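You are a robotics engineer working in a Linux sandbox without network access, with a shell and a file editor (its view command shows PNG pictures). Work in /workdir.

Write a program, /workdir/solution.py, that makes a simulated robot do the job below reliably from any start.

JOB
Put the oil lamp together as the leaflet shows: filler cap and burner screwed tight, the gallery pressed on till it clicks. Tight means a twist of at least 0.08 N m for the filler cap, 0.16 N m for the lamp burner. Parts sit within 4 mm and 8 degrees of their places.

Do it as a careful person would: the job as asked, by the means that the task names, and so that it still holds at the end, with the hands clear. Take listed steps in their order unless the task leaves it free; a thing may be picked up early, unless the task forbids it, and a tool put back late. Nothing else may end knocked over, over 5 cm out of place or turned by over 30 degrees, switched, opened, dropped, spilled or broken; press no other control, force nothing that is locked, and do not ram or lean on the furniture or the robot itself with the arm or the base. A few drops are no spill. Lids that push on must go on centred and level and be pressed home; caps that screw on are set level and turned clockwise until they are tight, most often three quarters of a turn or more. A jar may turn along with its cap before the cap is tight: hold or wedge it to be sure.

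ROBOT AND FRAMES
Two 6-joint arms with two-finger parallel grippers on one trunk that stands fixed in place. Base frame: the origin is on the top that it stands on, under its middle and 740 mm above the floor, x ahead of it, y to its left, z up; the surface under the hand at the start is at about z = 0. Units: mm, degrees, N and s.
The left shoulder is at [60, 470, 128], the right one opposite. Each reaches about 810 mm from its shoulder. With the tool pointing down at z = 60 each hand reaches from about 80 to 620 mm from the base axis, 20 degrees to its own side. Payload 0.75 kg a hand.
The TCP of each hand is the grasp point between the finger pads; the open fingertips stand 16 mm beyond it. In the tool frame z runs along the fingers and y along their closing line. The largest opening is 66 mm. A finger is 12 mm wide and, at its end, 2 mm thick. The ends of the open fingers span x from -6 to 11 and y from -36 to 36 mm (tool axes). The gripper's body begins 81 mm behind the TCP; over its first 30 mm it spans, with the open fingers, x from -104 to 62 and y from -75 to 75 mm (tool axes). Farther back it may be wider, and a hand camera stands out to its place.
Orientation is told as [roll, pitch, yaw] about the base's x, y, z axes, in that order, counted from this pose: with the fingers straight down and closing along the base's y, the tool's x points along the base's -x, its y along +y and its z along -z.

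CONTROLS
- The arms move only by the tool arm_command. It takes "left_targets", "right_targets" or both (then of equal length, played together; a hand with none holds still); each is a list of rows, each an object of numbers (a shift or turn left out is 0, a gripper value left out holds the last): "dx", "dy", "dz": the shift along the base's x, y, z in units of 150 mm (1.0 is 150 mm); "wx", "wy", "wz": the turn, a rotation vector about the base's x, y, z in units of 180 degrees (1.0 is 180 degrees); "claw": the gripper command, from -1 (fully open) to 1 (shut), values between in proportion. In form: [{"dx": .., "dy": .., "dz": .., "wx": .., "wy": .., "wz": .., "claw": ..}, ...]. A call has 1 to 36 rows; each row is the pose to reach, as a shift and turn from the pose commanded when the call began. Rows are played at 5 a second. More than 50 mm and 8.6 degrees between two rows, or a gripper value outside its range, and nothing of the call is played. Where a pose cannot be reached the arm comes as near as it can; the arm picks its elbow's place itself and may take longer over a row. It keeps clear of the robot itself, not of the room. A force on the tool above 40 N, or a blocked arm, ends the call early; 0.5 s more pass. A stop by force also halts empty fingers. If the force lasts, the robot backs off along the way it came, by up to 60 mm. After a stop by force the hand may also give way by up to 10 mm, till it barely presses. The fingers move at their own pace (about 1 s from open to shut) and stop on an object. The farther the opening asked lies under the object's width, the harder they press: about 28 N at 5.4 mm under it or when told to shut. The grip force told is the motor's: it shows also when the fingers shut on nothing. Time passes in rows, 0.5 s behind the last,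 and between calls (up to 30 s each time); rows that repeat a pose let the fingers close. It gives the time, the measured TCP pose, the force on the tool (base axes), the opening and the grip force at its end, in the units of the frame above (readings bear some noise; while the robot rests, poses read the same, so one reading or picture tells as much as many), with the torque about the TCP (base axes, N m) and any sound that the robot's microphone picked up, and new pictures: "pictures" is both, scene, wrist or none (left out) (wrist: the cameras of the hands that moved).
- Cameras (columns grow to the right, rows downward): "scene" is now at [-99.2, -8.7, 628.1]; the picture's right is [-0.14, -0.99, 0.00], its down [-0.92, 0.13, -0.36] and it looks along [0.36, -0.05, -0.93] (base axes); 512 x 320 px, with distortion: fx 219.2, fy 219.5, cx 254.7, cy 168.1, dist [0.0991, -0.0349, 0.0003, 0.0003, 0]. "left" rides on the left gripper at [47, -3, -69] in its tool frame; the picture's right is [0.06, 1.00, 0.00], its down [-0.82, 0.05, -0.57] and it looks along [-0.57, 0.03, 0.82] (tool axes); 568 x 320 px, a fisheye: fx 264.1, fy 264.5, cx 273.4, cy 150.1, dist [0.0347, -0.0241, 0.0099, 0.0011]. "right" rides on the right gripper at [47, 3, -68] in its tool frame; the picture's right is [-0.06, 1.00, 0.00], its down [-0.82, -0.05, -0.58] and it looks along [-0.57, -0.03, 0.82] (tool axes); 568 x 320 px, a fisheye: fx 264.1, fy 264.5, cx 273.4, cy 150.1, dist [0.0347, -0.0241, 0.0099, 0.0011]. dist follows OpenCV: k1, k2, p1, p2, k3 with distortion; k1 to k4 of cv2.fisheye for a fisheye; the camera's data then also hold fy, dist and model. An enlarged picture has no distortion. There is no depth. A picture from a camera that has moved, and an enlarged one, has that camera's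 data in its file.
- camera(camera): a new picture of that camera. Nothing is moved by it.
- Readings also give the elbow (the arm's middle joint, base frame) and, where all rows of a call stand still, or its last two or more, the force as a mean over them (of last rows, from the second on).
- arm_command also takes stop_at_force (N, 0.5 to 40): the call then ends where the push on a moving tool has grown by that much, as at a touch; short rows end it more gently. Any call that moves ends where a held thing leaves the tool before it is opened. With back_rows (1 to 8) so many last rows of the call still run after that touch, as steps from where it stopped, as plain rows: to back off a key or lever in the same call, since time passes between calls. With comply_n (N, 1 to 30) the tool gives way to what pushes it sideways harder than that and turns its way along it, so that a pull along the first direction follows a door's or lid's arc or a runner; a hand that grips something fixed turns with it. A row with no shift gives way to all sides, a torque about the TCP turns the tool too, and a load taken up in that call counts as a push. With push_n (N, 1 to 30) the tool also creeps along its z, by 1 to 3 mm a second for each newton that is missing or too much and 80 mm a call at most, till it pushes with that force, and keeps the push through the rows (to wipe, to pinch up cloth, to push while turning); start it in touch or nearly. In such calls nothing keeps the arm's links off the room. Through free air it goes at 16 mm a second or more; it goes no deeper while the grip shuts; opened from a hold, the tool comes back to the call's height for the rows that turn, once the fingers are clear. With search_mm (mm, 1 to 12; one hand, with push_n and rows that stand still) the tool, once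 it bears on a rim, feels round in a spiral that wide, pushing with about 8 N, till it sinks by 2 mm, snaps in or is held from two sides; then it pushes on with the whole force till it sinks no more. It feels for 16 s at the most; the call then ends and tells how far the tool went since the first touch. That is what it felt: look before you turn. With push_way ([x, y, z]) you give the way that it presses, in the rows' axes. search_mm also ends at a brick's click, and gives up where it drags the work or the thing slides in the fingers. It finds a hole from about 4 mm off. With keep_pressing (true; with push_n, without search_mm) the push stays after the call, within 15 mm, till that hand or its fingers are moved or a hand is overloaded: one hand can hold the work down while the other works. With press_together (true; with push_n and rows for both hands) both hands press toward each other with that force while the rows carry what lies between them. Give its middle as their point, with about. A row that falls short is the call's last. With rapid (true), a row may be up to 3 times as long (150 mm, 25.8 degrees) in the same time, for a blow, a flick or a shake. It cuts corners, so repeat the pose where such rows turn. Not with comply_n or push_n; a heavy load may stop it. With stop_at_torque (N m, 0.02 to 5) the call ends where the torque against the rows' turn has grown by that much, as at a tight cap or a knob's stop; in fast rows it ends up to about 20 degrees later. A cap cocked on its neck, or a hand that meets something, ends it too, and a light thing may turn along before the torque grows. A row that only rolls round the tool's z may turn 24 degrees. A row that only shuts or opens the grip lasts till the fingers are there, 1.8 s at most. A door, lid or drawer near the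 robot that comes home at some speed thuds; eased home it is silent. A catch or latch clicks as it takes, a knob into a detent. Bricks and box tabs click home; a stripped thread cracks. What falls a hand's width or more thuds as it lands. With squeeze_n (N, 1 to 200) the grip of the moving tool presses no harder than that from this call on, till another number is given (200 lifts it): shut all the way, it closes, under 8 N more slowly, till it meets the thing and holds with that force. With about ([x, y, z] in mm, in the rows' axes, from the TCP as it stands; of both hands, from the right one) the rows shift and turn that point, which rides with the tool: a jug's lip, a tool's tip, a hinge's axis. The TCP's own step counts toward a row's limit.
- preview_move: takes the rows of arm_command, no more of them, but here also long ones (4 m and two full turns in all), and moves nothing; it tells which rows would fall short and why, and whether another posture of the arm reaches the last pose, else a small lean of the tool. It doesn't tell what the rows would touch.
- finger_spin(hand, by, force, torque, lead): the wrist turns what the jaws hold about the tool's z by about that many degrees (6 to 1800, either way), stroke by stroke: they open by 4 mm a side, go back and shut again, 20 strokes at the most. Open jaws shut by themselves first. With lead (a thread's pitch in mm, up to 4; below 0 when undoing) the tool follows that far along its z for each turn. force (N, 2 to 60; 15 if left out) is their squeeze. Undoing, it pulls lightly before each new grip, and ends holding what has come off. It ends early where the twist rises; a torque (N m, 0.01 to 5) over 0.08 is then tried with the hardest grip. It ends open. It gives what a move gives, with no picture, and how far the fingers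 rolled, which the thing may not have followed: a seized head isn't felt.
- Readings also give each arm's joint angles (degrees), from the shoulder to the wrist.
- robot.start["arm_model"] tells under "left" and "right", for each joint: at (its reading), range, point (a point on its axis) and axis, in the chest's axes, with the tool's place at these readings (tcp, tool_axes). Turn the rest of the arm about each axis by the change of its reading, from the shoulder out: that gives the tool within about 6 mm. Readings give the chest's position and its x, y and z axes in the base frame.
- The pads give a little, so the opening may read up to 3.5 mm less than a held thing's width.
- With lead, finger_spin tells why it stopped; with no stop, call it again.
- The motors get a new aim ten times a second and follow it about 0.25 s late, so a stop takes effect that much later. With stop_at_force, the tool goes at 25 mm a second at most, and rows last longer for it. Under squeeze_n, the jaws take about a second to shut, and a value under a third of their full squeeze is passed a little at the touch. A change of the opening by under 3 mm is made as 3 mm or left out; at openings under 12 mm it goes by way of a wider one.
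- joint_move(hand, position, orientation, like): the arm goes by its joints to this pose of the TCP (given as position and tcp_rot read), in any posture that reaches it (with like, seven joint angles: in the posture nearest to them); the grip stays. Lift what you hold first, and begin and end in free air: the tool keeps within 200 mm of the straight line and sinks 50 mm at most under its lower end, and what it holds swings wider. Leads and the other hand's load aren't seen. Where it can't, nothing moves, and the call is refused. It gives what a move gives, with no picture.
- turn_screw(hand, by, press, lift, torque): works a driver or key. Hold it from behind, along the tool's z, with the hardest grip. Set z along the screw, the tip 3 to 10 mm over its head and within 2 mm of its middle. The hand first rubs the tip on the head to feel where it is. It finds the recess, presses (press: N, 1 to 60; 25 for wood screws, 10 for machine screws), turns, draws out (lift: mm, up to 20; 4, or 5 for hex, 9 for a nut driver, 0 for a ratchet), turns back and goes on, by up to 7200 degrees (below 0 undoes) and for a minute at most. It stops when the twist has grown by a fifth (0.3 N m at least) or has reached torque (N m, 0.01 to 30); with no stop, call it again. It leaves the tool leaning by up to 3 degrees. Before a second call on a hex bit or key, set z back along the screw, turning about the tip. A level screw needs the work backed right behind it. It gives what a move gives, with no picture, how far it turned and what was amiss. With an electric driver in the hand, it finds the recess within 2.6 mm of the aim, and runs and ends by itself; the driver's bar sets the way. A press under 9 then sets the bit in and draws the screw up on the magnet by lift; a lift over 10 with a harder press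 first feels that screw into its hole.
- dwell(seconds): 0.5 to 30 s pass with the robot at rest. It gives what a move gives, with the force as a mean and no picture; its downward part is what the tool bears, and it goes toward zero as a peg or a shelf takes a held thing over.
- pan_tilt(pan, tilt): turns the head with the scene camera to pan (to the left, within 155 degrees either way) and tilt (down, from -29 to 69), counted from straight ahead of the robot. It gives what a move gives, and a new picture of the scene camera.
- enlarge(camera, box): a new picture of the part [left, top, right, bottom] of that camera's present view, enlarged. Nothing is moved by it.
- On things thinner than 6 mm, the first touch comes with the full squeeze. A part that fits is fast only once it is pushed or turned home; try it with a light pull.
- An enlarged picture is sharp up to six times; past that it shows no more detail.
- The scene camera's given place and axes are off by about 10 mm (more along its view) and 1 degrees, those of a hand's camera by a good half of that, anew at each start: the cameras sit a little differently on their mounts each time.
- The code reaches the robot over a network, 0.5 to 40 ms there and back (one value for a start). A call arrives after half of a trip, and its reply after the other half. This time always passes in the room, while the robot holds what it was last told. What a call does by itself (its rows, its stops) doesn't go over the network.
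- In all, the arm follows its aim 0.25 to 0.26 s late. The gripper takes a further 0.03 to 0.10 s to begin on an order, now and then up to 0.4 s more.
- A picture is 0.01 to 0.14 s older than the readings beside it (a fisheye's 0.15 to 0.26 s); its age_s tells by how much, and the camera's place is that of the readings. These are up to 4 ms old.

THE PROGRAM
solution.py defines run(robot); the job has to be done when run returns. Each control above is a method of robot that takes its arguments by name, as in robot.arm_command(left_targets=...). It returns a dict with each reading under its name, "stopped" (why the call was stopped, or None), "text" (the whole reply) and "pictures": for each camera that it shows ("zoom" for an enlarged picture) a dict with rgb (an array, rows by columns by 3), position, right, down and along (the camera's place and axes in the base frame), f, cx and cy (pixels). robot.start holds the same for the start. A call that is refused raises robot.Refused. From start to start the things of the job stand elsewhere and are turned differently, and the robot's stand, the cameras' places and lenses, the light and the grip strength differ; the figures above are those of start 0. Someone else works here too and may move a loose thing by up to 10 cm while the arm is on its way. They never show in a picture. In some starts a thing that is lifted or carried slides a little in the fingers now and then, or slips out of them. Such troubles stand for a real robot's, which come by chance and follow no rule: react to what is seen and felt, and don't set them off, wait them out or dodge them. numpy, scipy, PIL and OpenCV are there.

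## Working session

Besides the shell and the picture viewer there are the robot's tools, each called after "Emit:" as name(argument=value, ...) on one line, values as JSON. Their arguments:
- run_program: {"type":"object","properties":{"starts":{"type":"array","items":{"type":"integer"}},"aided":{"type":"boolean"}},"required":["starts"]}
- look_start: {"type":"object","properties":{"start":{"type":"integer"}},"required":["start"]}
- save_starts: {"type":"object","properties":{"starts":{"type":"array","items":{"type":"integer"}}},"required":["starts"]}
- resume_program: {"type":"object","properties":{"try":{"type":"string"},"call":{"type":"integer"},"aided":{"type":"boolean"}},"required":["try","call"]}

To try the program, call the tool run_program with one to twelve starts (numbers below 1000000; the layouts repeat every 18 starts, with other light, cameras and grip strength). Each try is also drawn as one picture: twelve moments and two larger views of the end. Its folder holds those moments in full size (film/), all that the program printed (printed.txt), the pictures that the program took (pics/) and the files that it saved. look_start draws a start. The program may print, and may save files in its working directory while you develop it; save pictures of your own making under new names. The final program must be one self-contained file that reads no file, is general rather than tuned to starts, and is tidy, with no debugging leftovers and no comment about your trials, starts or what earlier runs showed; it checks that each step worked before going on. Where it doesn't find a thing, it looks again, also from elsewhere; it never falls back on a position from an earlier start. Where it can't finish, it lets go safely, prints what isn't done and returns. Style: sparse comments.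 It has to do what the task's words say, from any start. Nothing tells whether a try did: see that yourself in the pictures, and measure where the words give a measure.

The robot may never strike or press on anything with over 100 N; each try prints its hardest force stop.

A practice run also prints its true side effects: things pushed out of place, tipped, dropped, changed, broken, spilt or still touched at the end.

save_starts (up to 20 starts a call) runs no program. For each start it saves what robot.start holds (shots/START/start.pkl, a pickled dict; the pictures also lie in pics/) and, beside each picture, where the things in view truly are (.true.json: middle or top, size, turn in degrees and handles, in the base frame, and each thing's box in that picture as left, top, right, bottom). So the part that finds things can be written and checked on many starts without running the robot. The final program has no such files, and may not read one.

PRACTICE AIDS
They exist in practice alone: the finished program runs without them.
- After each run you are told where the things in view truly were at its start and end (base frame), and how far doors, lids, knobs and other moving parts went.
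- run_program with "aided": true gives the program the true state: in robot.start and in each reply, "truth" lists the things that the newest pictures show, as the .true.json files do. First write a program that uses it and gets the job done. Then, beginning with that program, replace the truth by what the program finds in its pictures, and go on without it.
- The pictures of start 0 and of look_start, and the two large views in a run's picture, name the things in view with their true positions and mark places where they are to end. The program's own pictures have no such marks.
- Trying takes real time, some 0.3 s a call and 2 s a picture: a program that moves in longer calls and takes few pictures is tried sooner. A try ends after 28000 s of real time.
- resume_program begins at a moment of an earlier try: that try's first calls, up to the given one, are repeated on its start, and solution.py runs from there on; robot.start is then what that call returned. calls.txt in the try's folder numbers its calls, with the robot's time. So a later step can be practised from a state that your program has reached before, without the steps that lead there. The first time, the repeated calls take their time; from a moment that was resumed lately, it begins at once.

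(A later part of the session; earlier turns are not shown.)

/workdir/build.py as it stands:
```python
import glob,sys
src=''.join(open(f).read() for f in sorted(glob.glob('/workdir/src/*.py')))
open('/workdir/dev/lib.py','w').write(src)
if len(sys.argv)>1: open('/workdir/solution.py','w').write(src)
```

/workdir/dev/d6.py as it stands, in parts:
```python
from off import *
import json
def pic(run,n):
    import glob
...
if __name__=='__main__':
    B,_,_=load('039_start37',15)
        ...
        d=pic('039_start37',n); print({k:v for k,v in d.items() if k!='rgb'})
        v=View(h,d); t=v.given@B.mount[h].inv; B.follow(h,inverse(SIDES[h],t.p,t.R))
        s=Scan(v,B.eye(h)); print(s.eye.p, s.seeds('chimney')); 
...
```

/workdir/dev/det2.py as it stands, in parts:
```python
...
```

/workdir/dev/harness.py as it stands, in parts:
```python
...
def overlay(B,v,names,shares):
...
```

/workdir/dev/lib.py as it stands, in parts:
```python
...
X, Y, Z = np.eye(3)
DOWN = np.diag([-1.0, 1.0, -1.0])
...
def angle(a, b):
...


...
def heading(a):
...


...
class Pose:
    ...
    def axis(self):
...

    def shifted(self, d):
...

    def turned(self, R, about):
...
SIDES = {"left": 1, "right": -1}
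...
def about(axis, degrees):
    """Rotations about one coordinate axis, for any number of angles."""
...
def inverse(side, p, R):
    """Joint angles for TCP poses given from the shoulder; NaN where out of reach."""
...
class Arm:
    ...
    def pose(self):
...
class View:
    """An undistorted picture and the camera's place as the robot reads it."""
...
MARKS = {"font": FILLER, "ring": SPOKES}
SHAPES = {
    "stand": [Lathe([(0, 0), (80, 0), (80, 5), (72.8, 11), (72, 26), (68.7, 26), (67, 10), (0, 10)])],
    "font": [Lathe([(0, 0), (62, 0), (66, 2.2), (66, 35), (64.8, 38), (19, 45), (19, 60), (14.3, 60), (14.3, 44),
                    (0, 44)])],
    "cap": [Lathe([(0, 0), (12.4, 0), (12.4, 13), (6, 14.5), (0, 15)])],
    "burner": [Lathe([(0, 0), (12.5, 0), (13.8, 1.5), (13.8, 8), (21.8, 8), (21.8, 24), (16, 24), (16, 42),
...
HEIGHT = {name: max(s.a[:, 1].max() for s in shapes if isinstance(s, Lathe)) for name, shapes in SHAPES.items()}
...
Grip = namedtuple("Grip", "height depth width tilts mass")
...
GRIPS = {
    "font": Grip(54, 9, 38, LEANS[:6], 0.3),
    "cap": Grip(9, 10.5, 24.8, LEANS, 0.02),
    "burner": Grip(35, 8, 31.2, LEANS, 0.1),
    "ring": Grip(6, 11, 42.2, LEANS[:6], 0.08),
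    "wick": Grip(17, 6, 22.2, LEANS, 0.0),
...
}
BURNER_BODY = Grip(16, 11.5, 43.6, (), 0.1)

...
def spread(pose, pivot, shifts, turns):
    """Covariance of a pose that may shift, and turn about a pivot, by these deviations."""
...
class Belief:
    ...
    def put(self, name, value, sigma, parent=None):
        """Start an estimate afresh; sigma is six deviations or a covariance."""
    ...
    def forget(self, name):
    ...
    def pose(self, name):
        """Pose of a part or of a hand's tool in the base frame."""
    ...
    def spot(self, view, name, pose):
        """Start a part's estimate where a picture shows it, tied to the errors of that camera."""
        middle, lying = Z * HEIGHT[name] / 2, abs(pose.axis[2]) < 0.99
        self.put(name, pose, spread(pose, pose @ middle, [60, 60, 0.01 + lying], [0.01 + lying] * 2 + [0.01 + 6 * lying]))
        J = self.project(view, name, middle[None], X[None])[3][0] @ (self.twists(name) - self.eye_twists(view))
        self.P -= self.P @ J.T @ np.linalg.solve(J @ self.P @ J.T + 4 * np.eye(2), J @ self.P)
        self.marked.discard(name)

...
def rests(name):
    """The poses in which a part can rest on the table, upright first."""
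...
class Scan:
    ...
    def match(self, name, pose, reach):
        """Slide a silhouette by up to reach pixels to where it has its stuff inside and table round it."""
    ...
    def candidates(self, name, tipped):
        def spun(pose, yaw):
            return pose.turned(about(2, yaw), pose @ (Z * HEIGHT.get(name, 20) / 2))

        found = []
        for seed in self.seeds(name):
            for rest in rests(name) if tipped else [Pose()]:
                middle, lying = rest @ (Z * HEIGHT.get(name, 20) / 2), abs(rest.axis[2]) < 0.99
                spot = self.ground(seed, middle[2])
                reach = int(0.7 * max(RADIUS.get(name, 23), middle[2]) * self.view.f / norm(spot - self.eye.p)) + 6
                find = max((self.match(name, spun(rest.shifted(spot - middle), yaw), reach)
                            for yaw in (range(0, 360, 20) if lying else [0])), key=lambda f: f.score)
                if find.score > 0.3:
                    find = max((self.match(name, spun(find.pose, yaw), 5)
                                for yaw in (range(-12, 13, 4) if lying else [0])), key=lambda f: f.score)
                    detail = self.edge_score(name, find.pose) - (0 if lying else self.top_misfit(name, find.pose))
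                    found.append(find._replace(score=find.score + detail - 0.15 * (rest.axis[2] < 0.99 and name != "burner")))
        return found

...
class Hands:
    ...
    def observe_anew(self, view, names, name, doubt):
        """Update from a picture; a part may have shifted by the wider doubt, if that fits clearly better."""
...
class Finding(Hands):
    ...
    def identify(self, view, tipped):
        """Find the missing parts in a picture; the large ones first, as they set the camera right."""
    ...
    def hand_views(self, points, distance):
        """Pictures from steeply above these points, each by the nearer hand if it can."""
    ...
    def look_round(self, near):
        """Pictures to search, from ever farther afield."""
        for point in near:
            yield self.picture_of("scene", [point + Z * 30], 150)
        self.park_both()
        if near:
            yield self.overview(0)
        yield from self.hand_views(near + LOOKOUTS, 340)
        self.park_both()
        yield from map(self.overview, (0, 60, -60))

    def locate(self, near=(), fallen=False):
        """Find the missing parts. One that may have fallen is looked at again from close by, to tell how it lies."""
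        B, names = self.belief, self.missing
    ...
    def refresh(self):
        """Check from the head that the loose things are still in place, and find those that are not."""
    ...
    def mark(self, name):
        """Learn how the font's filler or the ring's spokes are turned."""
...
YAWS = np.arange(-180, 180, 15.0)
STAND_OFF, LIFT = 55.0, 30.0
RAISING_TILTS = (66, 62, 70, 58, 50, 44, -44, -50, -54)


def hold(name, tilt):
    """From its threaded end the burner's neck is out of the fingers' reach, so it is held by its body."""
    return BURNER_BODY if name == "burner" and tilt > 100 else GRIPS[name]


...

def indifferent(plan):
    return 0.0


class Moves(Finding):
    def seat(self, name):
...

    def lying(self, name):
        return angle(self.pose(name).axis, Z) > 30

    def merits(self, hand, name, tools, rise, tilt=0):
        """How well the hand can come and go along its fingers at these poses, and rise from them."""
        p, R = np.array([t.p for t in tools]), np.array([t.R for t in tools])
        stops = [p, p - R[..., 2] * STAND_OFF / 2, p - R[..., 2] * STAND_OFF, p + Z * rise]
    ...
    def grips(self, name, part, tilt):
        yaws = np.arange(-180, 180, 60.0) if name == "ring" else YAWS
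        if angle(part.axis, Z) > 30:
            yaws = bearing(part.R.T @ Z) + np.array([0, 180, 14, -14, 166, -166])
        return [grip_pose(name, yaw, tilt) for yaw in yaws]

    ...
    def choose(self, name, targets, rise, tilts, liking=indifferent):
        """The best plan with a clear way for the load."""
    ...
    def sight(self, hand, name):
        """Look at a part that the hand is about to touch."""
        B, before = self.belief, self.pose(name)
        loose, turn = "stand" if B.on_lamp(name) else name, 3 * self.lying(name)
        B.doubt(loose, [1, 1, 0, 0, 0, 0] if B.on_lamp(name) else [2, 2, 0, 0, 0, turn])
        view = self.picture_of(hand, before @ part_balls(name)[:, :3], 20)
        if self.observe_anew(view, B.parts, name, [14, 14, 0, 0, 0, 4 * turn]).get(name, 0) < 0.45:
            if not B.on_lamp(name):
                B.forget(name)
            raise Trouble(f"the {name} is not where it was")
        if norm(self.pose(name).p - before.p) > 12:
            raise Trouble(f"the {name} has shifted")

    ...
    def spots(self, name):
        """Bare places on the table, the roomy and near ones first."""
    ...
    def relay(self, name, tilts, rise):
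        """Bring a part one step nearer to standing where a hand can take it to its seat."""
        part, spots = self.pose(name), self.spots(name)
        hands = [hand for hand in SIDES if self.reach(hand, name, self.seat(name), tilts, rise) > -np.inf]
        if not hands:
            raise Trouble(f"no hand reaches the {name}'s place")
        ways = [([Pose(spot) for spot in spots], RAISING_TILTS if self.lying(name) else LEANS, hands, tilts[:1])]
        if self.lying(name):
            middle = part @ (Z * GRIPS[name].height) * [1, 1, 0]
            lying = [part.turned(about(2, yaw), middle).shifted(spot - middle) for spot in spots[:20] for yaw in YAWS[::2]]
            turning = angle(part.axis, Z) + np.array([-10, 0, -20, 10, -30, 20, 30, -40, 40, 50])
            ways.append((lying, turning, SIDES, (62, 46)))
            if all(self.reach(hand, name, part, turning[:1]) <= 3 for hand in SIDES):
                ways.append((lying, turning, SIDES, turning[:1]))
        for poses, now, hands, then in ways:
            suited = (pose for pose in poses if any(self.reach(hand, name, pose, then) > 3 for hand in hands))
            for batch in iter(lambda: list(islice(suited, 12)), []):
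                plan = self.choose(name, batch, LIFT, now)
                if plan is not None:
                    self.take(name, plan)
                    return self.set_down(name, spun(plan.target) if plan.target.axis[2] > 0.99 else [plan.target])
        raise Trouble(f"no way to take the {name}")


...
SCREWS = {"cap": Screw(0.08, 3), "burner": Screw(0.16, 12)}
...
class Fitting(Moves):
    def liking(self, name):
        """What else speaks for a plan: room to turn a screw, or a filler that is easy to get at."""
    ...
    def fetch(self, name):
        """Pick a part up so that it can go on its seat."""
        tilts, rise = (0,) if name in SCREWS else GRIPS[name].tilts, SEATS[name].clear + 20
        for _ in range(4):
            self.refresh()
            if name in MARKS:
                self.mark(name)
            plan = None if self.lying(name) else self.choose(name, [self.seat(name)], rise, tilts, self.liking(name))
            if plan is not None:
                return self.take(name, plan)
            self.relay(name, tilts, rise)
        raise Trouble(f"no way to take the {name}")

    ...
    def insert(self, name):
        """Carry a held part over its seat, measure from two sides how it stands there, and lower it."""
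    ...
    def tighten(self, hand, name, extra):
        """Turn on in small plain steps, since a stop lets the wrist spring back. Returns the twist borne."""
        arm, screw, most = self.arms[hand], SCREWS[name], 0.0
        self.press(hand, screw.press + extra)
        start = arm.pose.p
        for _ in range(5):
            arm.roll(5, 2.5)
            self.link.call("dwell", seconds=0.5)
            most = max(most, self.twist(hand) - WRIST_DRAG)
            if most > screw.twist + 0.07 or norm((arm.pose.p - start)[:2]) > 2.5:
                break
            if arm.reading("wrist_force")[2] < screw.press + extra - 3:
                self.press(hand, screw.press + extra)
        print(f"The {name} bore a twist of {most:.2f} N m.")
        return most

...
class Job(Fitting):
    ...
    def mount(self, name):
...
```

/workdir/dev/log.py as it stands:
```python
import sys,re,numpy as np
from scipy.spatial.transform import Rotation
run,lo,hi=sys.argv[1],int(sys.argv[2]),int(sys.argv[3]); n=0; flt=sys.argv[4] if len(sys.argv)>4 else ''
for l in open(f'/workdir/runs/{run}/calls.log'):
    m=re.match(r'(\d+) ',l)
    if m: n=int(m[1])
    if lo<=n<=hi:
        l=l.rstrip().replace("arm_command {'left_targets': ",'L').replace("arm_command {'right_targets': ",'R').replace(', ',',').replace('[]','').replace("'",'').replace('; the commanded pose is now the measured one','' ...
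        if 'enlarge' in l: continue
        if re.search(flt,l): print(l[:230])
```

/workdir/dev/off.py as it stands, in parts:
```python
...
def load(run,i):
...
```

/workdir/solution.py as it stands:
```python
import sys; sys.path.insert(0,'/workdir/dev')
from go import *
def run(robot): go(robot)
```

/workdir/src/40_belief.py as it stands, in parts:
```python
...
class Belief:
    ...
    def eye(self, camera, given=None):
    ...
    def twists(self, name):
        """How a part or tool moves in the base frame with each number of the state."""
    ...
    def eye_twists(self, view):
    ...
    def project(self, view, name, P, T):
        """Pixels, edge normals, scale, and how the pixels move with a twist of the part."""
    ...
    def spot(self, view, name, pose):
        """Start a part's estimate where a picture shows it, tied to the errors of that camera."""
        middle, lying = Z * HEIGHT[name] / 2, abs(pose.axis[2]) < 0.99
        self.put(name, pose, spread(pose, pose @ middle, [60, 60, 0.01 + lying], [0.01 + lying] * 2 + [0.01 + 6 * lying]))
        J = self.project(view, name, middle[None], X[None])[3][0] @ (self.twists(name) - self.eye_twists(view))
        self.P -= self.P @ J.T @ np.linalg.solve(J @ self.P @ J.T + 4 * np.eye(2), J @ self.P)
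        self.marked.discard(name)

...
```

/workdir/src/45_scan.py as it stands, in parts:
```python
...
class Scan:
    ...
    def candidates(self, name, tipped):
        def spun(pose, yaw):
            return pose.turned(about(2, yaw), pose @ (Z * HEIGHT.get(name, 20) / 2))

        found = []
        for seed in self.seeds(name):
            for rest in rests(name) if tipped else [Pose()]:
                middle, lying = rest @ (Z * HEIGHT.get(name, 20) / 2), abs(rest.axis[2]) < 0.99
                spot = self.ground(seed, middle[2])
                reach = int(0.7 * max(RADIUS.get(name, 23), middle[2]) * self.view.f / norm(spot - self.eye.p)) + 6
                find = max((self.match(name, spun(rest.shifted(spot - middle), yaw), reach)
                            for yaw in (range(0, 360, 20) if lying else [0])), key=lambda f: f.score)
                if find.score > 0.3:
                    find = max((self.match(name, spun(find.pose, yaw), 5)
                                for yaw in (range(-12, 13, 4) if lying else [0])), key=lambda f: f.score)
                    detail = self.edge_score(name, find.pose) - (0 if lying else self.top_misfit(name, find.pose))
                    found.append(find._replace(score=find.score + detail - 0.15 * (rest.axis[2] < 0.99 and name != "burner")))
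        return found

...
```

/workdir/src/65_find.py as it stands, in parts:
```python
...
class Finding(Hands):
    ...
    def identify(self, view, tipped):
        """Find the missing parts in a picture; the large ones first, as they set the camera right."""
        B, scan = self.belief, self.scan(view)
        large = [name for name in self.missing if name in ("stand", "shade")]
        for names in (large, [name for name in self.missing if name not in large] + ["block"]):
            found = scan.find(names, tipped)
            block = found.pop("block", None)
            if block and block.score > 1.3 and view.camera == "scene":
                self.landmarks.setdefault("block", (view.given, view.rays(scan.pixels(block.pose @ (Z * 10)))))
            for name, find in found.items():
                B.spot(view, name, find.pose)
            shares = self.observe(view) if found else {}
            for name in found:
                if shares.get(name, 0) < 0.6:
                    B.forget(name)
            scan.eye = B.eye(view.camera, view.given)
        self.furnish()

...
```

```bash
cd /workdir && sed -i 's/inverse(SIDES\[h\],t.p,t.R)/inverse(SIDES[h],t.p-B.arms[h].shoulder,t.R)/' dev/d6.py && cd dev && python3 d6.py; cat det5.py fake.py fakeall.sh
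```

```text
{'position': [2.8, -110.1, 335.4], 'right': [0.0522, 0.9973, -0.0522], 'down': [0.9682, -0.0377, 0.2471], 'along': [0.2445, -0.0635, -0.9676], 'f': 393.5, 'cx': 287.9, 'cy': 539.3, 'age_s': 0.214}
[  -9.4 -109.4  329.3] [[322. 192.]
 [374. 420.]
 [440. 360.]
 [  0. 566.]
 [110. 502.]]
0.8555942658114262 [-151.6  -85.     0. ]
0.40826206267973975 [-19.5 -34.6   0. ]
0.2481084504971545 [-15.7 -40.6   0. ]
0.6557323932647705 0.40772086964975035
# offline: first overview through Job.identify
from det2 import *
class R:
    class Refused(Exception): pass
    start=pickle.load(open('/workdir/shots/0/start.pkl','rb'))
for i in map(int,sys.argv[1:]):
    v,T,st=get(i); t=time.time(); J=Job(R); J.link.state.update(st); J.head=v.given
    J.identify(v,['burner']); B=J.belief; d=B.pose('stand').p-T['stand']['centre']
    print(i,f'{time.time()-t:.0f}s',J.missing,list(J.landmarks),[n for n in B.parts if norm((B.pose(n)@(Z*HEIGHT[n]/2)-d-T[n]['centre'])[:2])>25],flush=True)
"""Kinematic stand-in: checks planning on the layouts, no pictures."""
import sys,json,glob; sys.path.insert(0,'/workdir/dev')
from harness import *
import lib
class Robot:
    class Refused(Exception): pass
    def __init__(s,i): s.start=pickle.load(open(f'/workdir/shots/{i}/start.pkl','rb'))
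def setq(a,q):
    p=forward(a.side,q); S=a.link.state
    S[a.name+'_position']=p.p+a.shoulder; S[a.name+'_tcp_rot']=Rotation.from_matrix(p.R@DOWN).as_euler('xyz',degrees=True)
    S[a.name+'_joint angles']=np.insert(q,2,0); a.aim=p
def fplay(a,path,hold=2,opening=None,**k):
    setq(a,path[-1]); a.link.rows+=len(path)
    if opening is not None: a.link.state[a.name+'_opening']=opening
def fsettle(a,opening=None,**k):
    if opening is not None: a.link.state[a.name+'_opening']=opening
def froll(a,deg,step,**k):
    q=a.q; q[5]-=a.side*deg; setq(a,q)
Arm.play=fplay; Arm.settle=fsettle; Arm.roll=froll; Arm.send=lambda *a,**k:None
class Fake(Job):
    def __init__(s,i,rng=None,wild=False):
        super().__init__(Robot(i)); s.wild=wild; s.link.rows=0; s.log=[]; s.rng=rng
        T={}
        for f in glob.glob(f'/workdir/runs/03[67]_start{i+18}/tiles.pkl'): T=pickle.load(open(f,'rb'))[1]
        s.T=T
        if rng:
            for h in SIDES:
                s.belief.value[h+' joints']=rng.normal(size=6)*[.3,.4,.4,1.5,2,2]
                s.belief.value[h+' base']=s.belief.value[h+' base'].shifted(rng.normal(size=3)*[6,3,2])
    def overview(s,pan): return None
    def identify(s,view,tipped):
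        T=s.T
        for n in SHAPES:
            t=T[n]
            if t['tilt']<30: s.belief.put(n,Pose(np.r_[t['centre'][:2],0],about(2,t['yaw'])),[1]*6)
            else:
                r=rests(n)[1]; hd=s.rng.uniform(0,360) if s.wild else t['yaw']-57; R=about(2,hd); p=Pose(R=R)@r; m=p@(Z*34); s.belief.put(n,p.shifted((np.array(t['centre'])-m)*[1,1,0]),[1]*6)
        s.landmarks={'leaflet':0,'block':0}; s.furnish()
    def landmark(s,n,h):
        c=np.array(s.T[n]['centre'],float)
        return c if n=='block' else np.array([[c[0]-93,c[1]+y,0] for y in (-210,0,220)])
    def picture(s,*a): return None
    def observe(s,v,names=None): return {n:1 for n in s.belief.parts}
    def refresh(s): return False
    def mark(s,n): s.belief.marked.add(n)
    def creep(s,hand,goal,line,point=(0,0,0),push=5):
        s.glide(hand,goal); return 0
    def close_on(s,hand,n):
        s.arms[hand].settle=lambda *a,**k:None; s.link.state[hand+'_opening']=hold(n,angle((s.pose(hand).inv@s.pose(n)).axis,-Z)).width-1.5
        super().close_on(hand,n); del s.arms[hand].settle
    def take(s,n,plan):
        s.log.append(f'{n[:3]}:{plan.hand[0].upper()}{angle(plan.grip.axis,-Z):.0f}'); super().take(n,plan)
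    def watch(s,h,n):
        r=super().watch(h,n); s.log[-1]+='' if r else '(blind)'; return r
    def press(s,*a): pass
    def stroke(s,hand,n):
        sp=s.roll_room(hand,n)[0]-25; s.arms[hand].roll(max(sp,0),8); s.turned=getattr(s,'turned',0)+max(sp,0); s.k=getattr(s,'k',0)+1
        if s.turned>1080: s.log[-1]+=f'x{s.k}e{s.arms[hand].q[2]:.0f}'; s.turned=s.k=0; return True
        return False
    def tighten(s,*a): return 1
    def snap(s,n):
        h=super().snap(n); s.link.heard='snap'; s.log[-1]+=f'+{h[0]}{angle(s.pose(h).axis,-Z):.0f}'; return h
    def check_seat(s,h,n): s.belief.put(n,Pose(SEATS[n].at,s.belief.value[n].R),[.3]*6,SEATS[n].on)
HEAD={}
if __name__=='__main__':
    import io,contextlib
    seed=int(sys.argv[1])
    for i in map(int,sys.argv[2:]):
        t=time.time(); J=Fake(i,np.random.default_rng(seed*100+i),seed>=10); o=io.StringIO()
        with contextlib.redirect_stdout(o): J.assemble()
        print(i,f'{time.time()-t:.0f}s',J.link.rows,' '.join(J.log),*[l for l in o.getvalue().split('\n') if l and 'is on' not in l and 'put together' not in l][:4],flush=True)
export OMP_NUM_THREADS=1 OPENBLAS_NUM_THREADS=1; cd /workdir
(timeout 280 python3 dev/fake.py $1 0 1 2 3 4 5 6 7 8 > /tmp/f1 2>&1 & timeout 280 python3 dev/fake.py $1 9 10 11 12 13 14 15 16 17 > /tmp/f2 2>&1; wait); cat /tmp/f1 /tmp/f2 | cut -c1-260
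```

```bash
cd /workdir && python3 - <<'EOF'
import re
def sub(f,a,b,n=1):
    s=open(f).read(); assert s.count(a)>=1,(f,a); open(f,'w').write(s.replace(a,b) if n==0 else s.replace(a,b,n))
sub('src/45_scan.py','''                if find.score > 0.3:
                    find = max(''','''                if find.score > 0.3:
                    for _ in range(2):
                        find = self.match(name, find.pose, reach // 3)
                    find = max(''')
sub('src/35_parts.py','BURNER_BODY = Grip(16, 11.5, 43.6, (), 0.1)','''FROM_THE_FOOT = {"burner": Grip(16, 11.5, 43.6, (), 0.1), "cap": Grip(5.7, 10.5, 24.8, (), 0.02),
                 "spreader": Grip(21, 9, 14, (), 0.01)}''')
sub('src/70_moves.py','''def hold(name, tilt):
    """From its threaded end the burner's neck is out of the fingers' reach, so it is held by its body."""
    return BURNER_BODY if name == "burner" and tilt > 100 else GRIPS[name]''','''def hold(name, tilt):
    return FROM_THE_FOOT.get(name, GRIPS[name]) if abs(tilt) > 100 else GRIPS[name]''')
sub('src/70_moves.py','''RAISING_TILTS = (66, 62, 70, 58, 50, 44, -44, -50, -54)''','''RAISING_TILTS = (66, 62, 70, 58, 50, 44, -44, -50, -54)
TIPPING_TILTS = (-135, -128, -140, -120, 135, 128)''')
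sub('src/70_moves.py','''        if angle(part.axis, Z) > 30:
            yaws''','''        if 30 < angle(part.axis, Z) < 150:
            yaws''')
sub('src/70_moves.py','''    def lying(self, name):
        return angle(self.pose(name).axis, Z) > 30
''','''    def lying(self, name):
        return 30 < angle(self.pose(name).axis, Z) < 150

    def inverted(self, name):
        return angle(self.pose(name).axis, Z) >= 150
''')
sub('src/70_moves.py','''        if self.observe_anew(view, B.parts, name, [14, 14, 0, 0, 0, 4 * turn]).get(name, 0) < 0.45:''',
'''        if self.observe_anew(view, B.parts, name, [14, 14, turn, 3 * turn, 3 * turn, 4 * turn]).get(name, 0) < 0.45:''')
sub('src/70_moves.py','''        if self.lying(name):
            middle = part @ (Z * GRIPS[name].height) * [1, 1, 0]
            lying = [part.turned(about(2, yaw), middle).shifted(spot - middle) for spot in spots[:20] for yaw in YAWS[::2]]
''','''        if self.inverted(name):
            ways = [(laid_out(name, rest, spots), TIPPING_TILTS, SIDES, (62, 46)) for rest in rests(name)
                    if abs(rest.axis[2]) < 0.6]
        elif self.lying(name):
            lying = laid_out(name, part, spots)
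''')
sub('src/70_moves.py','''def indifferent(plan):''','''def laid_out(name, pose, spots):
    """A lying pose, moved to the first of these spots and turned every way."""
    middle = pose @ (Z * GRIPS[name].height) * [1, 1, 0]
    return [pose.turned(about(2, yaw), middle).shifted(spot - middle) for spot in spots[:20] for yaw in YAWS[::2]]


def indifferent(plan):''')
sub('src/75_fit.py','''        for _ in range(4):
            self.refresh()
            if name in MARKS:
                self.mark(name)
            plan = None if self.lying(name) else self.choose(name, [self.seat(name)], rise, tilts, self.liking(name))
''','''        for _ in range(5):
            self.refresh()
            now = tilts
            if self.lying(name) or self.inverted(name):
                now = () if self.inverted(name) or name in SCREWS or name in MARKS else RAISING_TILTS[::-1]
            elif name in MARKS:
                self.mark(name)
            plan = self.choose(name, [self.seat(name)], rise, now, self.liking(name))
''')
sub('src/40_belief.py','''        self.put(name, pose, spread(pose, pose @ middle, [60, 60, 0.01 + lying], [0.01 + lying] * 2 + [0.01 + 6 * lying]))''',
'''        slant = 1 if name == "burner" else 6
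        self.put(name, pose, spread(pose, pose @ middle, [60, 60, 0.01 + lying], 0.01 + lying * np.array([slant, slant, 6])))''')
sub('src/65_find.py','''        yield from map(self.overview, (0, 60, -60))
''','''        yield from map(self.overview, (0, 60, -60))
        glimpsed = [self.belief.last_seen[name] for name in self.missing if name in self.belief.last_seen]
        yield from self.hand_views([point + 70 * heading(a) for point in glimpsed for a in (0, 120, 240)], 340)
''')
EOF
grep -n "RAISING_TILTS\[::-1\]" src/*; python3 build.py; cd dev; python3 d6.py; python3 -c "
from lib import *
for n in SHAPES: print(n,[(round(angle(r.axis,Z)),round((r@(Z*HEIGHT[n]/2))[2],1)) for r in rests(n)])"; cat ../src/50_room.py
```

```text
src/75_fit.py:33:                now = () if self.inverted(name) or name in SCREWS or name in MARKS else RAISING_TILTS[::-1]
{'position': [2.8, -110.1, 335.4], 'right': [0.0522, 0.9973, -0.0522], 'down': [0.9682, -0.0377, 0.2471], 'along': [0.2445, -0.0635, -0.9676], 'f': 393.5, 'cx': 287.9, 'cy': 539.3, 'age_s': 0.214}
[  -9.4 -109.4  329.3] [[322. 192.]
 [374. 420.]
 [440. 360.]
 [  0. 566.]
 [110. 502.]]
0.8555942658114253 [-151.6  -85.     0. ]
0.49234511131568504 [-19.6 -37.    0. ]
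0.49447803372662835 [-19.6 -37.    0. ]
0.6557323932647705 0.40772086964975035
stand [(0, np.float64(13.0)), (180, np.float64(13.0))]
font [(0, np.float64(30.0)), (180, np.float64(30.0)), (90, np.float64(66.0))]
cap [(0, np.float64(7.5)), (90, np.float64(12.4))]
burner [(0, np.float64(34.0)), (108, np.float64(17.7)), (180, np.float64(34.0))]
ring [(0, np.float64(6.2)), (180, np.float64(6.2)), (90, np.float64(63.0))]
wick [(0, np.float64(12.8)), (90, np.float64(11.1))]
spreader [(0, np.float64(16.2)), (180, np.float64(16.2)), (80, np.float64(6.7))]
gallery [(0, np.float64(14.0)), (180, np.float64(14.0)), (89, np.float64(25.5))]
chimney [(0, np.float64(75.0)), (94, np.float64(22.8)), (180, np.float64(75.0))]
shade [(0, np.float64(44.0)), (116, np.float64(46.1)), (180, np.float64(44.0))]


# ---------------------------------------------------------------- keeping clear

def rod(a, b, r0, r1, count):
    return np.linspace(np.r_[a, r0], np.r_[b, r1], count)


def distance_table(shapes):
    """Signed distance to a part over (radius, height), at 0.5 mm."""
    solid = np.zeros((640, 300), np.uint8)
    for shape in shapes:
        if isinstance(shape, Lathe) and not shape.at.any():
            cv2.fillPoly(solid, [np.round((shape.a + [0, 70]) * 2).astype(np.int32)], 1)
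    return (cv2.distanceTransform(1 - solid, cv2.DIST_L2, 5) - cv2.distanceTransform(solid, cv2.DIST_L2, 5)) / 2


TABLES = {name: distance_table(shapes) for name, shapes in SHAPES.items()}
PALM = np.vstack([rod((0, -58, -97), (0, 58, -97), 21, 21, 7), rod((0, 0, -125), (0, 0, -200), 30, 34, 4),
                  rod((51, 0, -78), (25, 0, -90), 13, 9, 3),
                  *[rod((-30, y, -115), (-92, y, -115), 22, 22, 3) for y in (-10, 10)]])
FIXTURES = np.vstack([rod((0, 0, 10), (0, 0, 50), 50, 45, 3), rod((0, 0, 70), (-130, 0, 640), 36, 36, 20),
                      *[rod((60, y, 15), (60, y, 100), 80, 65, 3) for y in (-470, 470)],
                      *[rod((-40, y, 10), (-130, y, 10), 60, 60, 3) for y in (-470, 470)]])


def box_distance(box, points):
    pose, half = box
    out = np.abs(pose.inv @ points) - half
    return np.linalg.norm(np.maximum(out, 0), axis=-1) + np.minimum(out.max(-1), 0)


def parking(hand):
    return Pose((210, 460 * SIDES[hand], 270), DOWN)


def hand_balls(opening):
    """The gripper as balls (x, y, z, radius) in the tool's frame."""
    y = opening / 2
    finger = np.vstack([rod((-2, y + 1.5, 14.5), (-9, y + 5, -15), 1.5, 4, 6),
                        rod((7, y + 1.5, 14.5), (13, y + 5, -15), 1.5, 4, 6),
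                        rod((-11, y + 7, -28), (-18, y + 12, -60), 7, 12, 3),
                        rod((14, y + 7, -28), (17, y + 12, -60), 7, 12, 3)])
    return np.vstack([finger, finger * [1, -1, 1, 1], PALM])


def part_balls(name):
    """Points on a part's outside, in its own frame."""
    profile = SHAPES[name][0].a
    rim = cv2.convexHull(np.vstack([profile, profile * [0, 1]]).astype(np.float32))[:, 0]
    rim = np.vstack([np.linspace(a, b, int(norm(b - a) / 20) + 1, endpoint=False)
                     for a, b in zip(rim, np.roll(rim, -1, 0))])
    kept = []
    for r, z in rim[np.argsort(-rim[:, 0] + 0.01 * rim[:, 1])]:
        if r > 1 and all(np.hypot(r - a, z - b) > 8 for a, b in kept):
            kept.append((r, z))
    return np.array([np.r_[r * heading(a) + z * Z, 1] for r, z in kept
                     for a in np.linspace(0, 360, int(r / 3) + 6, endpoint=False)])


class Room:
    """Clearances, and paths that keep them."""

    def __init__(self, belief):
        self.belief = belief
        self.furniture = {}

    def balls(self, hand, q, opening, carried=()):
        """Centres and radii of an arm's balls at joint readings q; carried is (name, pose in the tool) pairs."""
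        B = self.belief
        local = np.vstack([hand_balls(opening)] + [np.c_[pose @ b[:, :3], b[:, 3]]
                                                   for name, pose in carried for b in [part_balls(name)]])
        tcp, R, points, _ = links(SIDES[hand], np.atleast_2d(q) + B.error(hand))
        f = np.linspace(0, 1, 7)[:-1, None]
        elbow, wrist = points[:, None, 2], points[:, None, 3]
        centres = np.concatenate([tcp[:, None] + local[:, :3] @ np.swapaxes(R, 1, 2),
                                  elbow + f * (wrist - elbow), elbow * (1 - f[1:4])], 1)
        return B.value[hand + " base"] @ centres, np.r_[local[:, 3], [42] * 6, [35] * 3]

    def distance(self, points, skip=()):
        """Distance from points to the nearest thing, up to 60 mm."""
        B = self.belief
        flat = points.reshape(-1, 3)
        d = np.minimum(60.0, flat[:, 2])
        for name in B.parts:
            if name in skip or B.holder(name):
                continue
            local = B.pose(name).inv @ flat
            r = np.hypot(local[:, 0], local[:, 1])
            near = np.flatnonzero((r < RADIUS[name] + 60) & (local[:, 2] > -60) & (local[:, 2] < HEIGHT[name] + 60))
            at = np.round(np.c_[local[near, 2] + 70, r[near]] * 2).astype(int)
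            d[near] = np.minimum(d[near], TABLES[name][at[:, 0], at[:, 1]])
        for box in self.furniture.values():
            d = np.minimum(d, box_distance(box, flat))
        return d.reshape(points.shape[:-1])

    def free(self, spots, skip):
        """Width of bare table round each spot."""
        B = self.belief
        things = [(B.pose(name) @ (Z * HEIGHT[name] / 2), max(RADIUS[name], HEIGHT[name] / 2.5))
                  for name in B.parts if name != skip and not B.holder(name)]
        things += [(ball[:3], ball[3]) for ball in FIXTURES if ball[2] < 100]
        d = np.min([np.linalg.norm((spots - p)[:, :2], axis=1) - r for p, r in things], 0)
        for box in self.furniture.values():
            d = np.minimum(d, box_distance(box, spots))
        return d

    def clearance(self, hand, q, opening, carried=(), skip=(), tips=True, alone=False):
        """The least clearance of an arm at each set of joint readings; if alone, with the other one parked."""
        q = np.atleast_2d(q)
        valid = slack(q) > 0
        out = np.full(len(q), -99.0)
        if not valid.any():
            return out
        centres, radii = self.balls(hand, q[valid], opening, carried)
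        d = self.distance(centres, list(skip) + [name for name, _ in carried])
        d = np.where(d < 60, d - radii + (0 if tips else 6 * (radii < 4.1)), 60).min(1)
        other = self.belief.arms[OTHER[hand]]
        rest = parking(other.name)
        posture = self.belief.joints(other.name, rest.p, rest.R) if alone else other.q
        places, sizes = self.balls(other.name, posture, other.opening)
        solid = np.vstack([FIXTURES, np.c_[places[0], sizes + 10][sizes > 12]])
        reach, sizes = centres[:, :-4], radii[:-4]
        low, high = reach.min((0, 1)) - 70, reach.max((0, 1)) + 70
        for ball in solid[((solid[:, :3] + solid[:, 3:] > low) & (solid[:, :3] - solid[:, 3:] < high)).all(1)]:
            d = np.minimum(d, (np.linalg.norm(reach - ball[:3], axis=2) - sizes).min(1) - ball[3])
        upper = np.linalg.norm(reach[:, :-5, None] - centres[:, None, -3:], axis=3).min(2)
        out[valid] = np.minimum(d, (upper - sizes[:-5]).min(1) - 35)
        return out

    def routes(self, hand, start, goal, level, high):
        """Joint paths from start to goal, the direct ones first; if high, first those over anything on the table."""
        side = SIDES[hand]
        (_, R0, a, _), (_, R1, b, _) = links(side, start), links(side, goal)
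        ends = np.array([[bearing(w), np.hypot(w[0], w[1]), w[2]] for w in (a[3], b[3])])
        turn = unrot(R1 @ R0.T)[2] if level else 0
        turn += 360 * round((side * (goal[5] - start[5] - goal[0] + start[0]) - turn) / 360)
        rest = unrot(about(2, -turn) @ R1 @ R0.T)
        t = np.r_[np.zeros(6), np.linspace(0, 1, 41), np.ones(6)]
        R = about(2, turn * t) @ Rotation.from_rotvec(np.radians(rest) * t[:, None]).as_matrix() @ R0
        low = ends[:, 2].min()
        options = [(rise, reach) for rise in (0, 30, 60, 100, 140, 190, 250) for reach in (600, 430, 340, 250)]
        liked = 270 - low if high and norm((b[3] - a[3])[:2]) > 80 else 0
        for rise, reach in sorted(options, key=lambda o: abs(o[0] - liked) + 0.5 * max(0, ends[:, 1].max() - o[1])):
            up = ends.copy()
            up[:, 2] = np.maximum(up[:, 2], low + rise)
            up[:, 1] = np.minimum(up[:, 1], reach)
            far = np.linalg.norm(ends[:, 1:], axis=1).clip(595, 605)
            up[:, 1] = np.minimum(up[:, 1], np.sqrt(np.maximum(far ** 2 - up[:, 2] ** 2, 1)))
            az, r, z = np.vstack([np.linspace(ends[0], up[0], 7)[:-1], np.linspace(*up, 41),
                                  np.linspace(up[1], ends[1], 7)[1:]]).T
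            wrist = np.c_[r * np.cos(np.radians(az)), r * np.sin(np.radians(az)), z]
            path = inverse(side, wrist + HAND * R[..., 2], R)
            if not level:
                down = path[:, 1] + path[:, 2]
                pitch = start[[1, 2, 4]].sum() * (1 - t) + goal[[1, 2, 4]].sum() * t - down
                path[:, 3:] = start[3:] + t[:, None] * (goal - start)[3:]
                path[:, 4] = np.clip(pitch, min(start[4], goal[4], 20), max(start[4], goal[4], 122))
            if np.all(slack(path) > min(1, slack(start) - 0.5)) and np.abs(np.diff(path, axis=0)).max() < 30:
                yield path

    def route(self, hand, start, goal, opening, carried=(), margin=18.0, alone=False):
        """The first clear path; one that keeps the load level if there is any."""
        for share in (1.0, 0.4):
            for level in (True, False) if carried else (False, True):
                for path in self.routes(hand, start, goal, level, not carried):
                    clear = self.clearance(hand, np.clip(path, LIMITS[:, 0] + 0.01, LIMITS[:, 1] - 0.01),
                                           opening, carried, alone=alone)
                    tcp = links(SIDES[hand], path)[0]
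                    steps = np.linalg.norm(np.diff(tcp, axis=0), axis=1) + np.abs(np.diff(path[:, 5]))
                    way = np.r_[0, np.cumsum(steps)]
                    wanted = np.minimum(clear[0] + 0.1 * share * way, clear[-1] + 0.1 * share * (way[-1] - way))
                    if np.all(clear > np.minimum(margin * share, wanted) - 2):
                        return path
        return None
```

```bash
cd /workdir && python3 - <<'EOF'
def sub(f,a,b,n=1):
    s=open(f).read(); assert s.count(a)>=1,(f,a); open(f,'w').write(s.replace(a,b) if n==0 else s.replace(a,b,n))
sub('src/45_scan.py','''                    found.append(find._replace(score=find.score + detail - 0.15 * (rest.axis[2] < 0.99 and name != "burner")))''',
'''                    unusual, faint = rest.axis[2] < 0.99 and name != "burner", name == "chimney"
                    found.append(find._replace(score=find.score + detail - 0.15 * unusual + 0.25 * faint))''')
EOF
python3 build.py; cat > dev/d7.py <<'EOF'
from d6 import *
class R:
    class Refused(Exception): pass
    start=pickle.load(open('/workdir/shots/1/start.pkl','rb'))
B,v15,_=load('039_start37',15); B.last_seen={}; B.forget('chimney')
J=Job(R); J.belief=B; J.room.belief=B; J.arms=B.arms
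d=pic('039_start37',48); h='right'; v=View(h,d); t=v.given@B.mount[h].inv; q=inverse(-1,t.p-B.arms[h].shoulder,t.R)
S=B.arms[h].link.state; S['right_position']=t.p; S['right_tcp_rot']=Rotation.from_matrix(t.R@DOWN).as_euler('xyz',degrees=True); S['right_joint angles']=np.insert(q,2,0)
o=J.observe
def ob(v,n=None):
    r=o(v,n); print(r); cv2.imwrite('/workdir/pics/a.png',overlay(B,v,B.parts,r)[...,::-1]); return r
J.observe=ob
J.identify(v,['burner']); print(J.missing, J.missing or B.pose('chimney').p)
EOF
cd dev; python3 d7.py
```

```text
{'stand': 1.0, 'burner': 0.7508341794874217, 'gallery': 0.8440428398930663, 'chimney': 0.4574785421626483}
['chimney'] ['chimney']
```

View /workdir/pics/a.png

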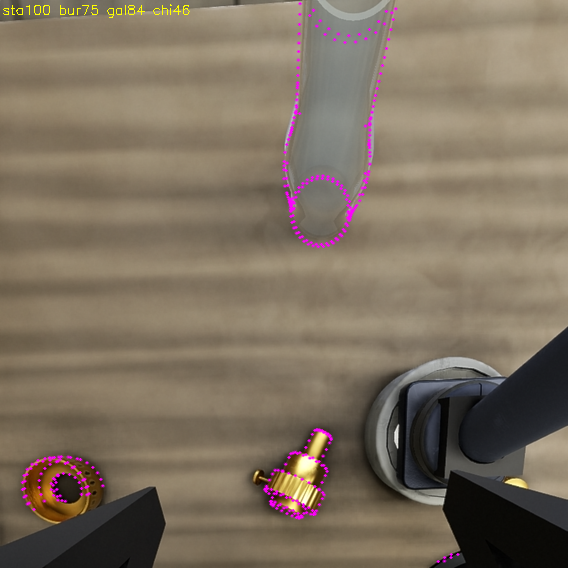

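```bash
cd /workdir && grep -h "chi" runs/039_start{56,49,47}/calls.log | grep "^   ov" | sed 's/ \(sta\|fon\|cap\|bur\|rin\|wic\|spr\|gal\|sha\)[0-9]*//g' | tr -d '\n' | sed 's/   ov/ |/g' | cut -c1-3000
```

```text
 |2 scene f640 chi76 |4 left f267 chi79 |5 left f267 chi73 |6 left f267 chi76 |7 left f267 chi58 |10 right f267 chi67 |11 right f267 chi65 |12 right f267 chi81 |13 right f267 chi53 |14 right f267 chi81 |46 right f869 chi77 |47 right f869 chi76 |48 right f698 chi58 |54 right f489 chi65 |55 right f489 chi63 |121 left f865 chi94 |124 right f470 chi55 |125 right f470 chi54 |126 right f370 chi62 |127 right f370 chi59 |128 right f523 chi72 |129 right f523 chi63 |130 right f512 chi74 |131 right f512 chi61 |132 left f566 chi85 |133 right f550 chi60 |134 right f550 chi63 |135 left f644 chi82 |136 left f644 chi45 |137 right f581 chi69 |138 right f581 chi78 |139 left f850 chi88 |140 right f451 chi77 |141 right f451 chi76 |150 left f326 chi80 |151 right f215 chi73 |152 right f215 chi73 |155 right f214 chi72 |156 right f214 chi70 |159 right f400 chi84 |160 right f400 chi85 |2 scene f640 chi86 |4 left f267 chi62 |5 left f267 chi79 |8 left f267 chi67 |10 right f267 chi62 |11 right f267 chi75 |12 right f267 chi76 |13 right f267 chi74 |14 right f267 chi72 |55 right f526 chi80 |56 right f526 chi78 |117 scene f640 chi85 |145 left f823 chi83 |146 left f729 chi86 |148 right f411 chi67 |149 right f411 chi67 |150 right f328 chi60 |151 right f328 chi60 |152 right f560 chi67 |153 right f560 chi69 |154 right f561 chi71 |155 right f561 chi68 |156 left f575 chi78 |157 left f575 chi76 |158 right f555 chi74 |159 right f555 chi76 |160 left f668 chi72 |161 left f668 chi50 |162 right f553 chi77 |163 right f553 chi76 |164 left f855 chi91 |165 right f410 chi67 |166 right f410 chi64 |175 left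 f334 chi67 |176 right f223 chi74 |177 right f223 chi65 |180 right f226 chi66 |181 right f226 chi65 |184 right f401 chi62 |185 right f401 chi54 |2 scene f640 chi75 |4 left f267 chi81 |5 left f267 chi71 |6 left f267 chi81 |10 right f267 chi78 |11 right f267 chi89 |12 right f267 chi74 |13 right f267 chi79 |112 right f479 chi72 |113 right f479 chi71 |114 right f389 chi71 |115 right f389 chi70 |116 right f539 chi77 |117 right f539 chi78 |118 right f538 chi74 |119 right f538 chi74 |120 left f574 chi73 |121 left f574 chi26 |122 right f577 chi55 |123 right f577 chi67 |124 left f635 chi39 |125 left f635 chi45 |126 right f552 chi74 |127 right f552 chi74 |128 left f698 chi53 |129 left f698 chi69 |130 right f545 chi63 |131 right f545 chi57 |132 right f547 chi60 |133 right f547 chi66 |134 left f581 chi72 |135 left f581 chi75 |136 right f578 chi65 |137 right f578 chi67 |138 left f666 chi42 |139 left f666 chi43 |140 right f620 chi78 |141 right f620 chi72 |142 left f842 chi92 |143 right f478 chi72 |144 right f478 chi63 |153 left f332 chi75 |154 right f237 chi84 |155 right f237 chi85 |158 right f238 chi64 |159 right f238 chi62 |162 right f400 chi66 |163 right f400 chi57
```

```bash
cd /workdir && python3 - <<'EOF'
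def sub(f,a,b,n=1):
    s=open(f).read(); assert s.count(a)>=1,(f,a); open(f,'w').write(s.replace(a,b) if n==0 else s.replace(a,b,n))
sub('src/40_belief.py','''        J = self.project(view, name, middle[None], X[None])[3][0] @ (self.twists(name) - self.eye_twists(view))
        self.P -= self.P @ J.T @ np.linalg.solve(J @ self.P @ J.T + 4 * np.eye(2), J @ self.P)''',
'''        _, _, (scale,), (D,) = self.project(view, name, middle[None], X[None])
        J, pixels = D @ (self.twists(name) - self.eye_twists(view)), max(2, scale * (6 if name == "chimney" else 1))
        self.P -= self.P @ J.T @ np.linalg.solve(J @ self.P @ J.T + pixels ** 2 * np.eye(2), J @ self.P)''')
sub('src/65_find.py','''                if shares.get(name, 0) < 0.6:''','''                if shares.get(name, 0) < (0.48 if name == "chimney" else 0.6):''')
EOF
python3 build.py; cd dev; python3 d7.py; python3 m2.py 375 039_47:120-131;  python3 log.py 039_start47 640 668 | cut -c1-170
```

```text
{'stand': 1.0, 'burner': 0.763203861616464, 'gallery': 0.8353982133984952, 'chimney': 0.6053560432470071}
[] [-160.   -81.4    0. ]
640 R2,squeeze_n: 200} 836.2 [577.4,-84.1,128.4] [0.9,-30.8,27.2] F [12.0,9.0,7.1] T [-0.33,0.16,-0.07] o 34.4 31.9 
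641 R8} 838.3 [576.8,-83.5,152.5] [1.2,-30.7,27.5] F [-11.1,-8.6,-5.0] T [0.14,-0.19,0.02] o 34.4 32.3 
642 R24} 844.0 [373.3,-64.1,298.0] [0.7,-30.8,21.2] F [-6.1,-10.6,-7.2] T [0.15,-0.14,0.03] o 34.4 32.2 
   ov116 right f539 fon74 bur71 rin87 wic44 spr81 gal85 chi77
   ov117 right f539 fon76 bur68 rin87 wic45 spr79 gal86 chi78
# joint chimney right [ 5.3 62.7  1.2] truth [375.0,-66.0,244.0] t1 [169.0,320.0] est [379.2 -63.  246.6]
644 L31} 851.9 [357.5,23.9,172.2] [-7.3,-66.4,-67.1] F [-5.7,5.8,0.6] T [-0.14,0.05,-0.14] o 66.0 0.1 
645 R8} 854.1 [372.4,-58.2,279.6] [0.7,-31.6,21.4] F [6.0,10.9,2.7] T [-0.12,0.13,-0.04] o 34.4 32.2 
   ov118 right f538 fon88 bur76 rin88 wic36 spr88 gal84 chi74
   ov119 right f538 fon89 bur76 rin88 wic36 spr88 gal84 chi74
# joint chimney right [ 1.9 45.1  0.5] truth [375.0,-60.0,226.0] t0 [151.0,301.0] est [379.  -56.8 228.8]
   ov120 left f574 bur79 rin78 wic61 spr94 gal90 chi73
   ov121 left f574 bur72 rin79 wic59 spr93 gal88 chi26
# joint chimney left [ 3.6 41.6  0.5] truth [375.0,-60.0,226.0] t0 [151.0,301.0] est [379.6 -56.2 225.5]
648 R7} 858.5 [371.0,-60.0,265.2] [0.3,-31.3,21.8] F [6.8,11.9,3.6] T [-0.15,0.14,-0.04] o 34.4 31.6 
   ov122 right f577 fon69 bur64 rin87 wic43 spr95 gal78 chi55
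   ov123 right f577 fon71 bur63 rin87 wic43 spr95 gal78 chi67
# joint chimney right [ 5.1 31.1  2.5] truth [374.0,-62.0,211.0] t0 [136.0,287.0] est [377.4 -59.3 215. ]
   ov124 left f635 bur83 rin78 wic64 spr80 gal90 chi39
   ov125 left f635 bur83 rin78 wic64 spr81 gal90 chi45
# joint chimney left [ 5.1 31.1  2.6] truth [374.0,-62.0,211.0] t0 [136.0,287.0] est [377.4 -59.4 215. ]
651 R1} 861.3 [371.5,-60.0,262.8] [0.8,-31.8,21.3] F [6.6,12.8,3.3] T [-0.16,0.2,-0.08] o 34.4 32.0 
652 R1} 862.0 [371.6,-60.8,261.8] [0.7,-32.1,21.6] F [6.2,11.3,3.3] T [-0.16,0.17,-0.07] o 34.4 32.4 
653 R1} 862.8 [372.1,-61.1,259.2] [1.1,-32.7,21.5] F [7.0,11.7,4.0] T [-0.19,0.18,-0.05] o 34.4 31.9 
654 R1} 863.5 [373.3,-62.7,257.4] [0.9,-33.2,21.2] F [7.4,10.9,4.0] T [-0.17,0.18,-0.03] o 34.4 31.6 
655 R1} 864.3 [373.0,-62.4,255.8] [0.9,-33.2,21.2] F [6.6,10.9,3.3] T [-0.14,0.2,-0.03] o 34.4 32.4 
656 R1} 865.0 [371.3,-61.2,253.2] [1.3,-33.8,21.0] F [6.5,9.9,3.4] T [-0.15,0.18,-0.08] o 34.4 32.2 
657 R1} 865.7 [371.4,-61.2,252.6] [1.3,-33.9,21.1] F [6.8,10.2,3.5] T [-0.16,0.19,-0.08] o 34.4 32.3 
658 R1} 866.4 [371.0,-61.6,252.6] [1.4,-34.2,21.2] F [5.7,10.3,4.6] T [-0.14,0.15,-0.06] o 34.4 32.2 
659 R1} 867.2 [371.0,-61.7,252.5] [1.4,-34.3,21.3] F [6.1,10.0,5.4] T [-0.25,0.23,-0.04] o 34.4 32.2 
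660 R1} 867.9 [370.8,-62.0,252.4] [1.5,-34.5,21.2] F [1.3,2.8,-0.2] T [0.25,-0.13,0.08] o 34.4 32.1 
661 R1} 868.6 [370.6,-62.3,252.4] [1.5,-34.4,21.2] F [5.2,9.5,6.0] T [-0.12,0.11,-0.09] o 34.4 31.7 
662 R1} 869.3 [370.3,-62.2,252.3] [1.3,-34.6,21.4] F [3.7,8.1,8.3] T [-0.31,0.21,-0.11] o 34.4 31.5 
663 R1} 870.1 [370.0,-62.4,252.2] [1.4,-34.7,21.5] F [5.0,9.3,8.0] T [-0.29,-0.02,-0.13] o 34.4 31.8 
664 R1} 870.8 [369.9,-62.4,252.1] [1.5,-34.8,21.5] F [3.3,8.2,8.9] T [-0.42,0.14,-0.14] o 34.4 32.0 
   ov126 right f552 fon85 bur74 rin84 wic42 spr97 gal83 chi74
   ov127 right f552 fon86 bur72 rin85 wic41 spr97 gal82 chi74
# joint chimney right [ 2.1 18.3  2. ] truth [375.0,-63.0,198.0] t4 [122.0,275.0] est [379.3 -59.9 202.2]
   ov128 left f698 bur81 rin77 wic64 spr89 gal86 chi53
   ov129 left f698 bur77 rin76 wic60 spr93 gal87 chi69
# joint chimney left [ 5.2 13.9  3.6] truth [375.0,-63.0,198.0] t4 [122.0,275.0] est [380.1 -59.6 197.6]
# recover 129 Traceback (most recent call last): |   File "/workdir/dev/lib.py",line 2108,in persist |     return step() |   File "/workdir/dev/lib.py",line 2121,in step 
667 L1} 873.3 [360.5,23.6,172.1] [-6.8,-66.3,-67.1] F [-0.4,0.1,-0.8] T [-0.14,0.06,-0.15] o 66.0 0.1 
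668 R1} 874.0 [369.9,-62.4,252.2] [1.6,-34.8,21.5] F [1.0,4.5,1.5] T [-0.31,0.05,-0.09] o 34.4 32.4 
```

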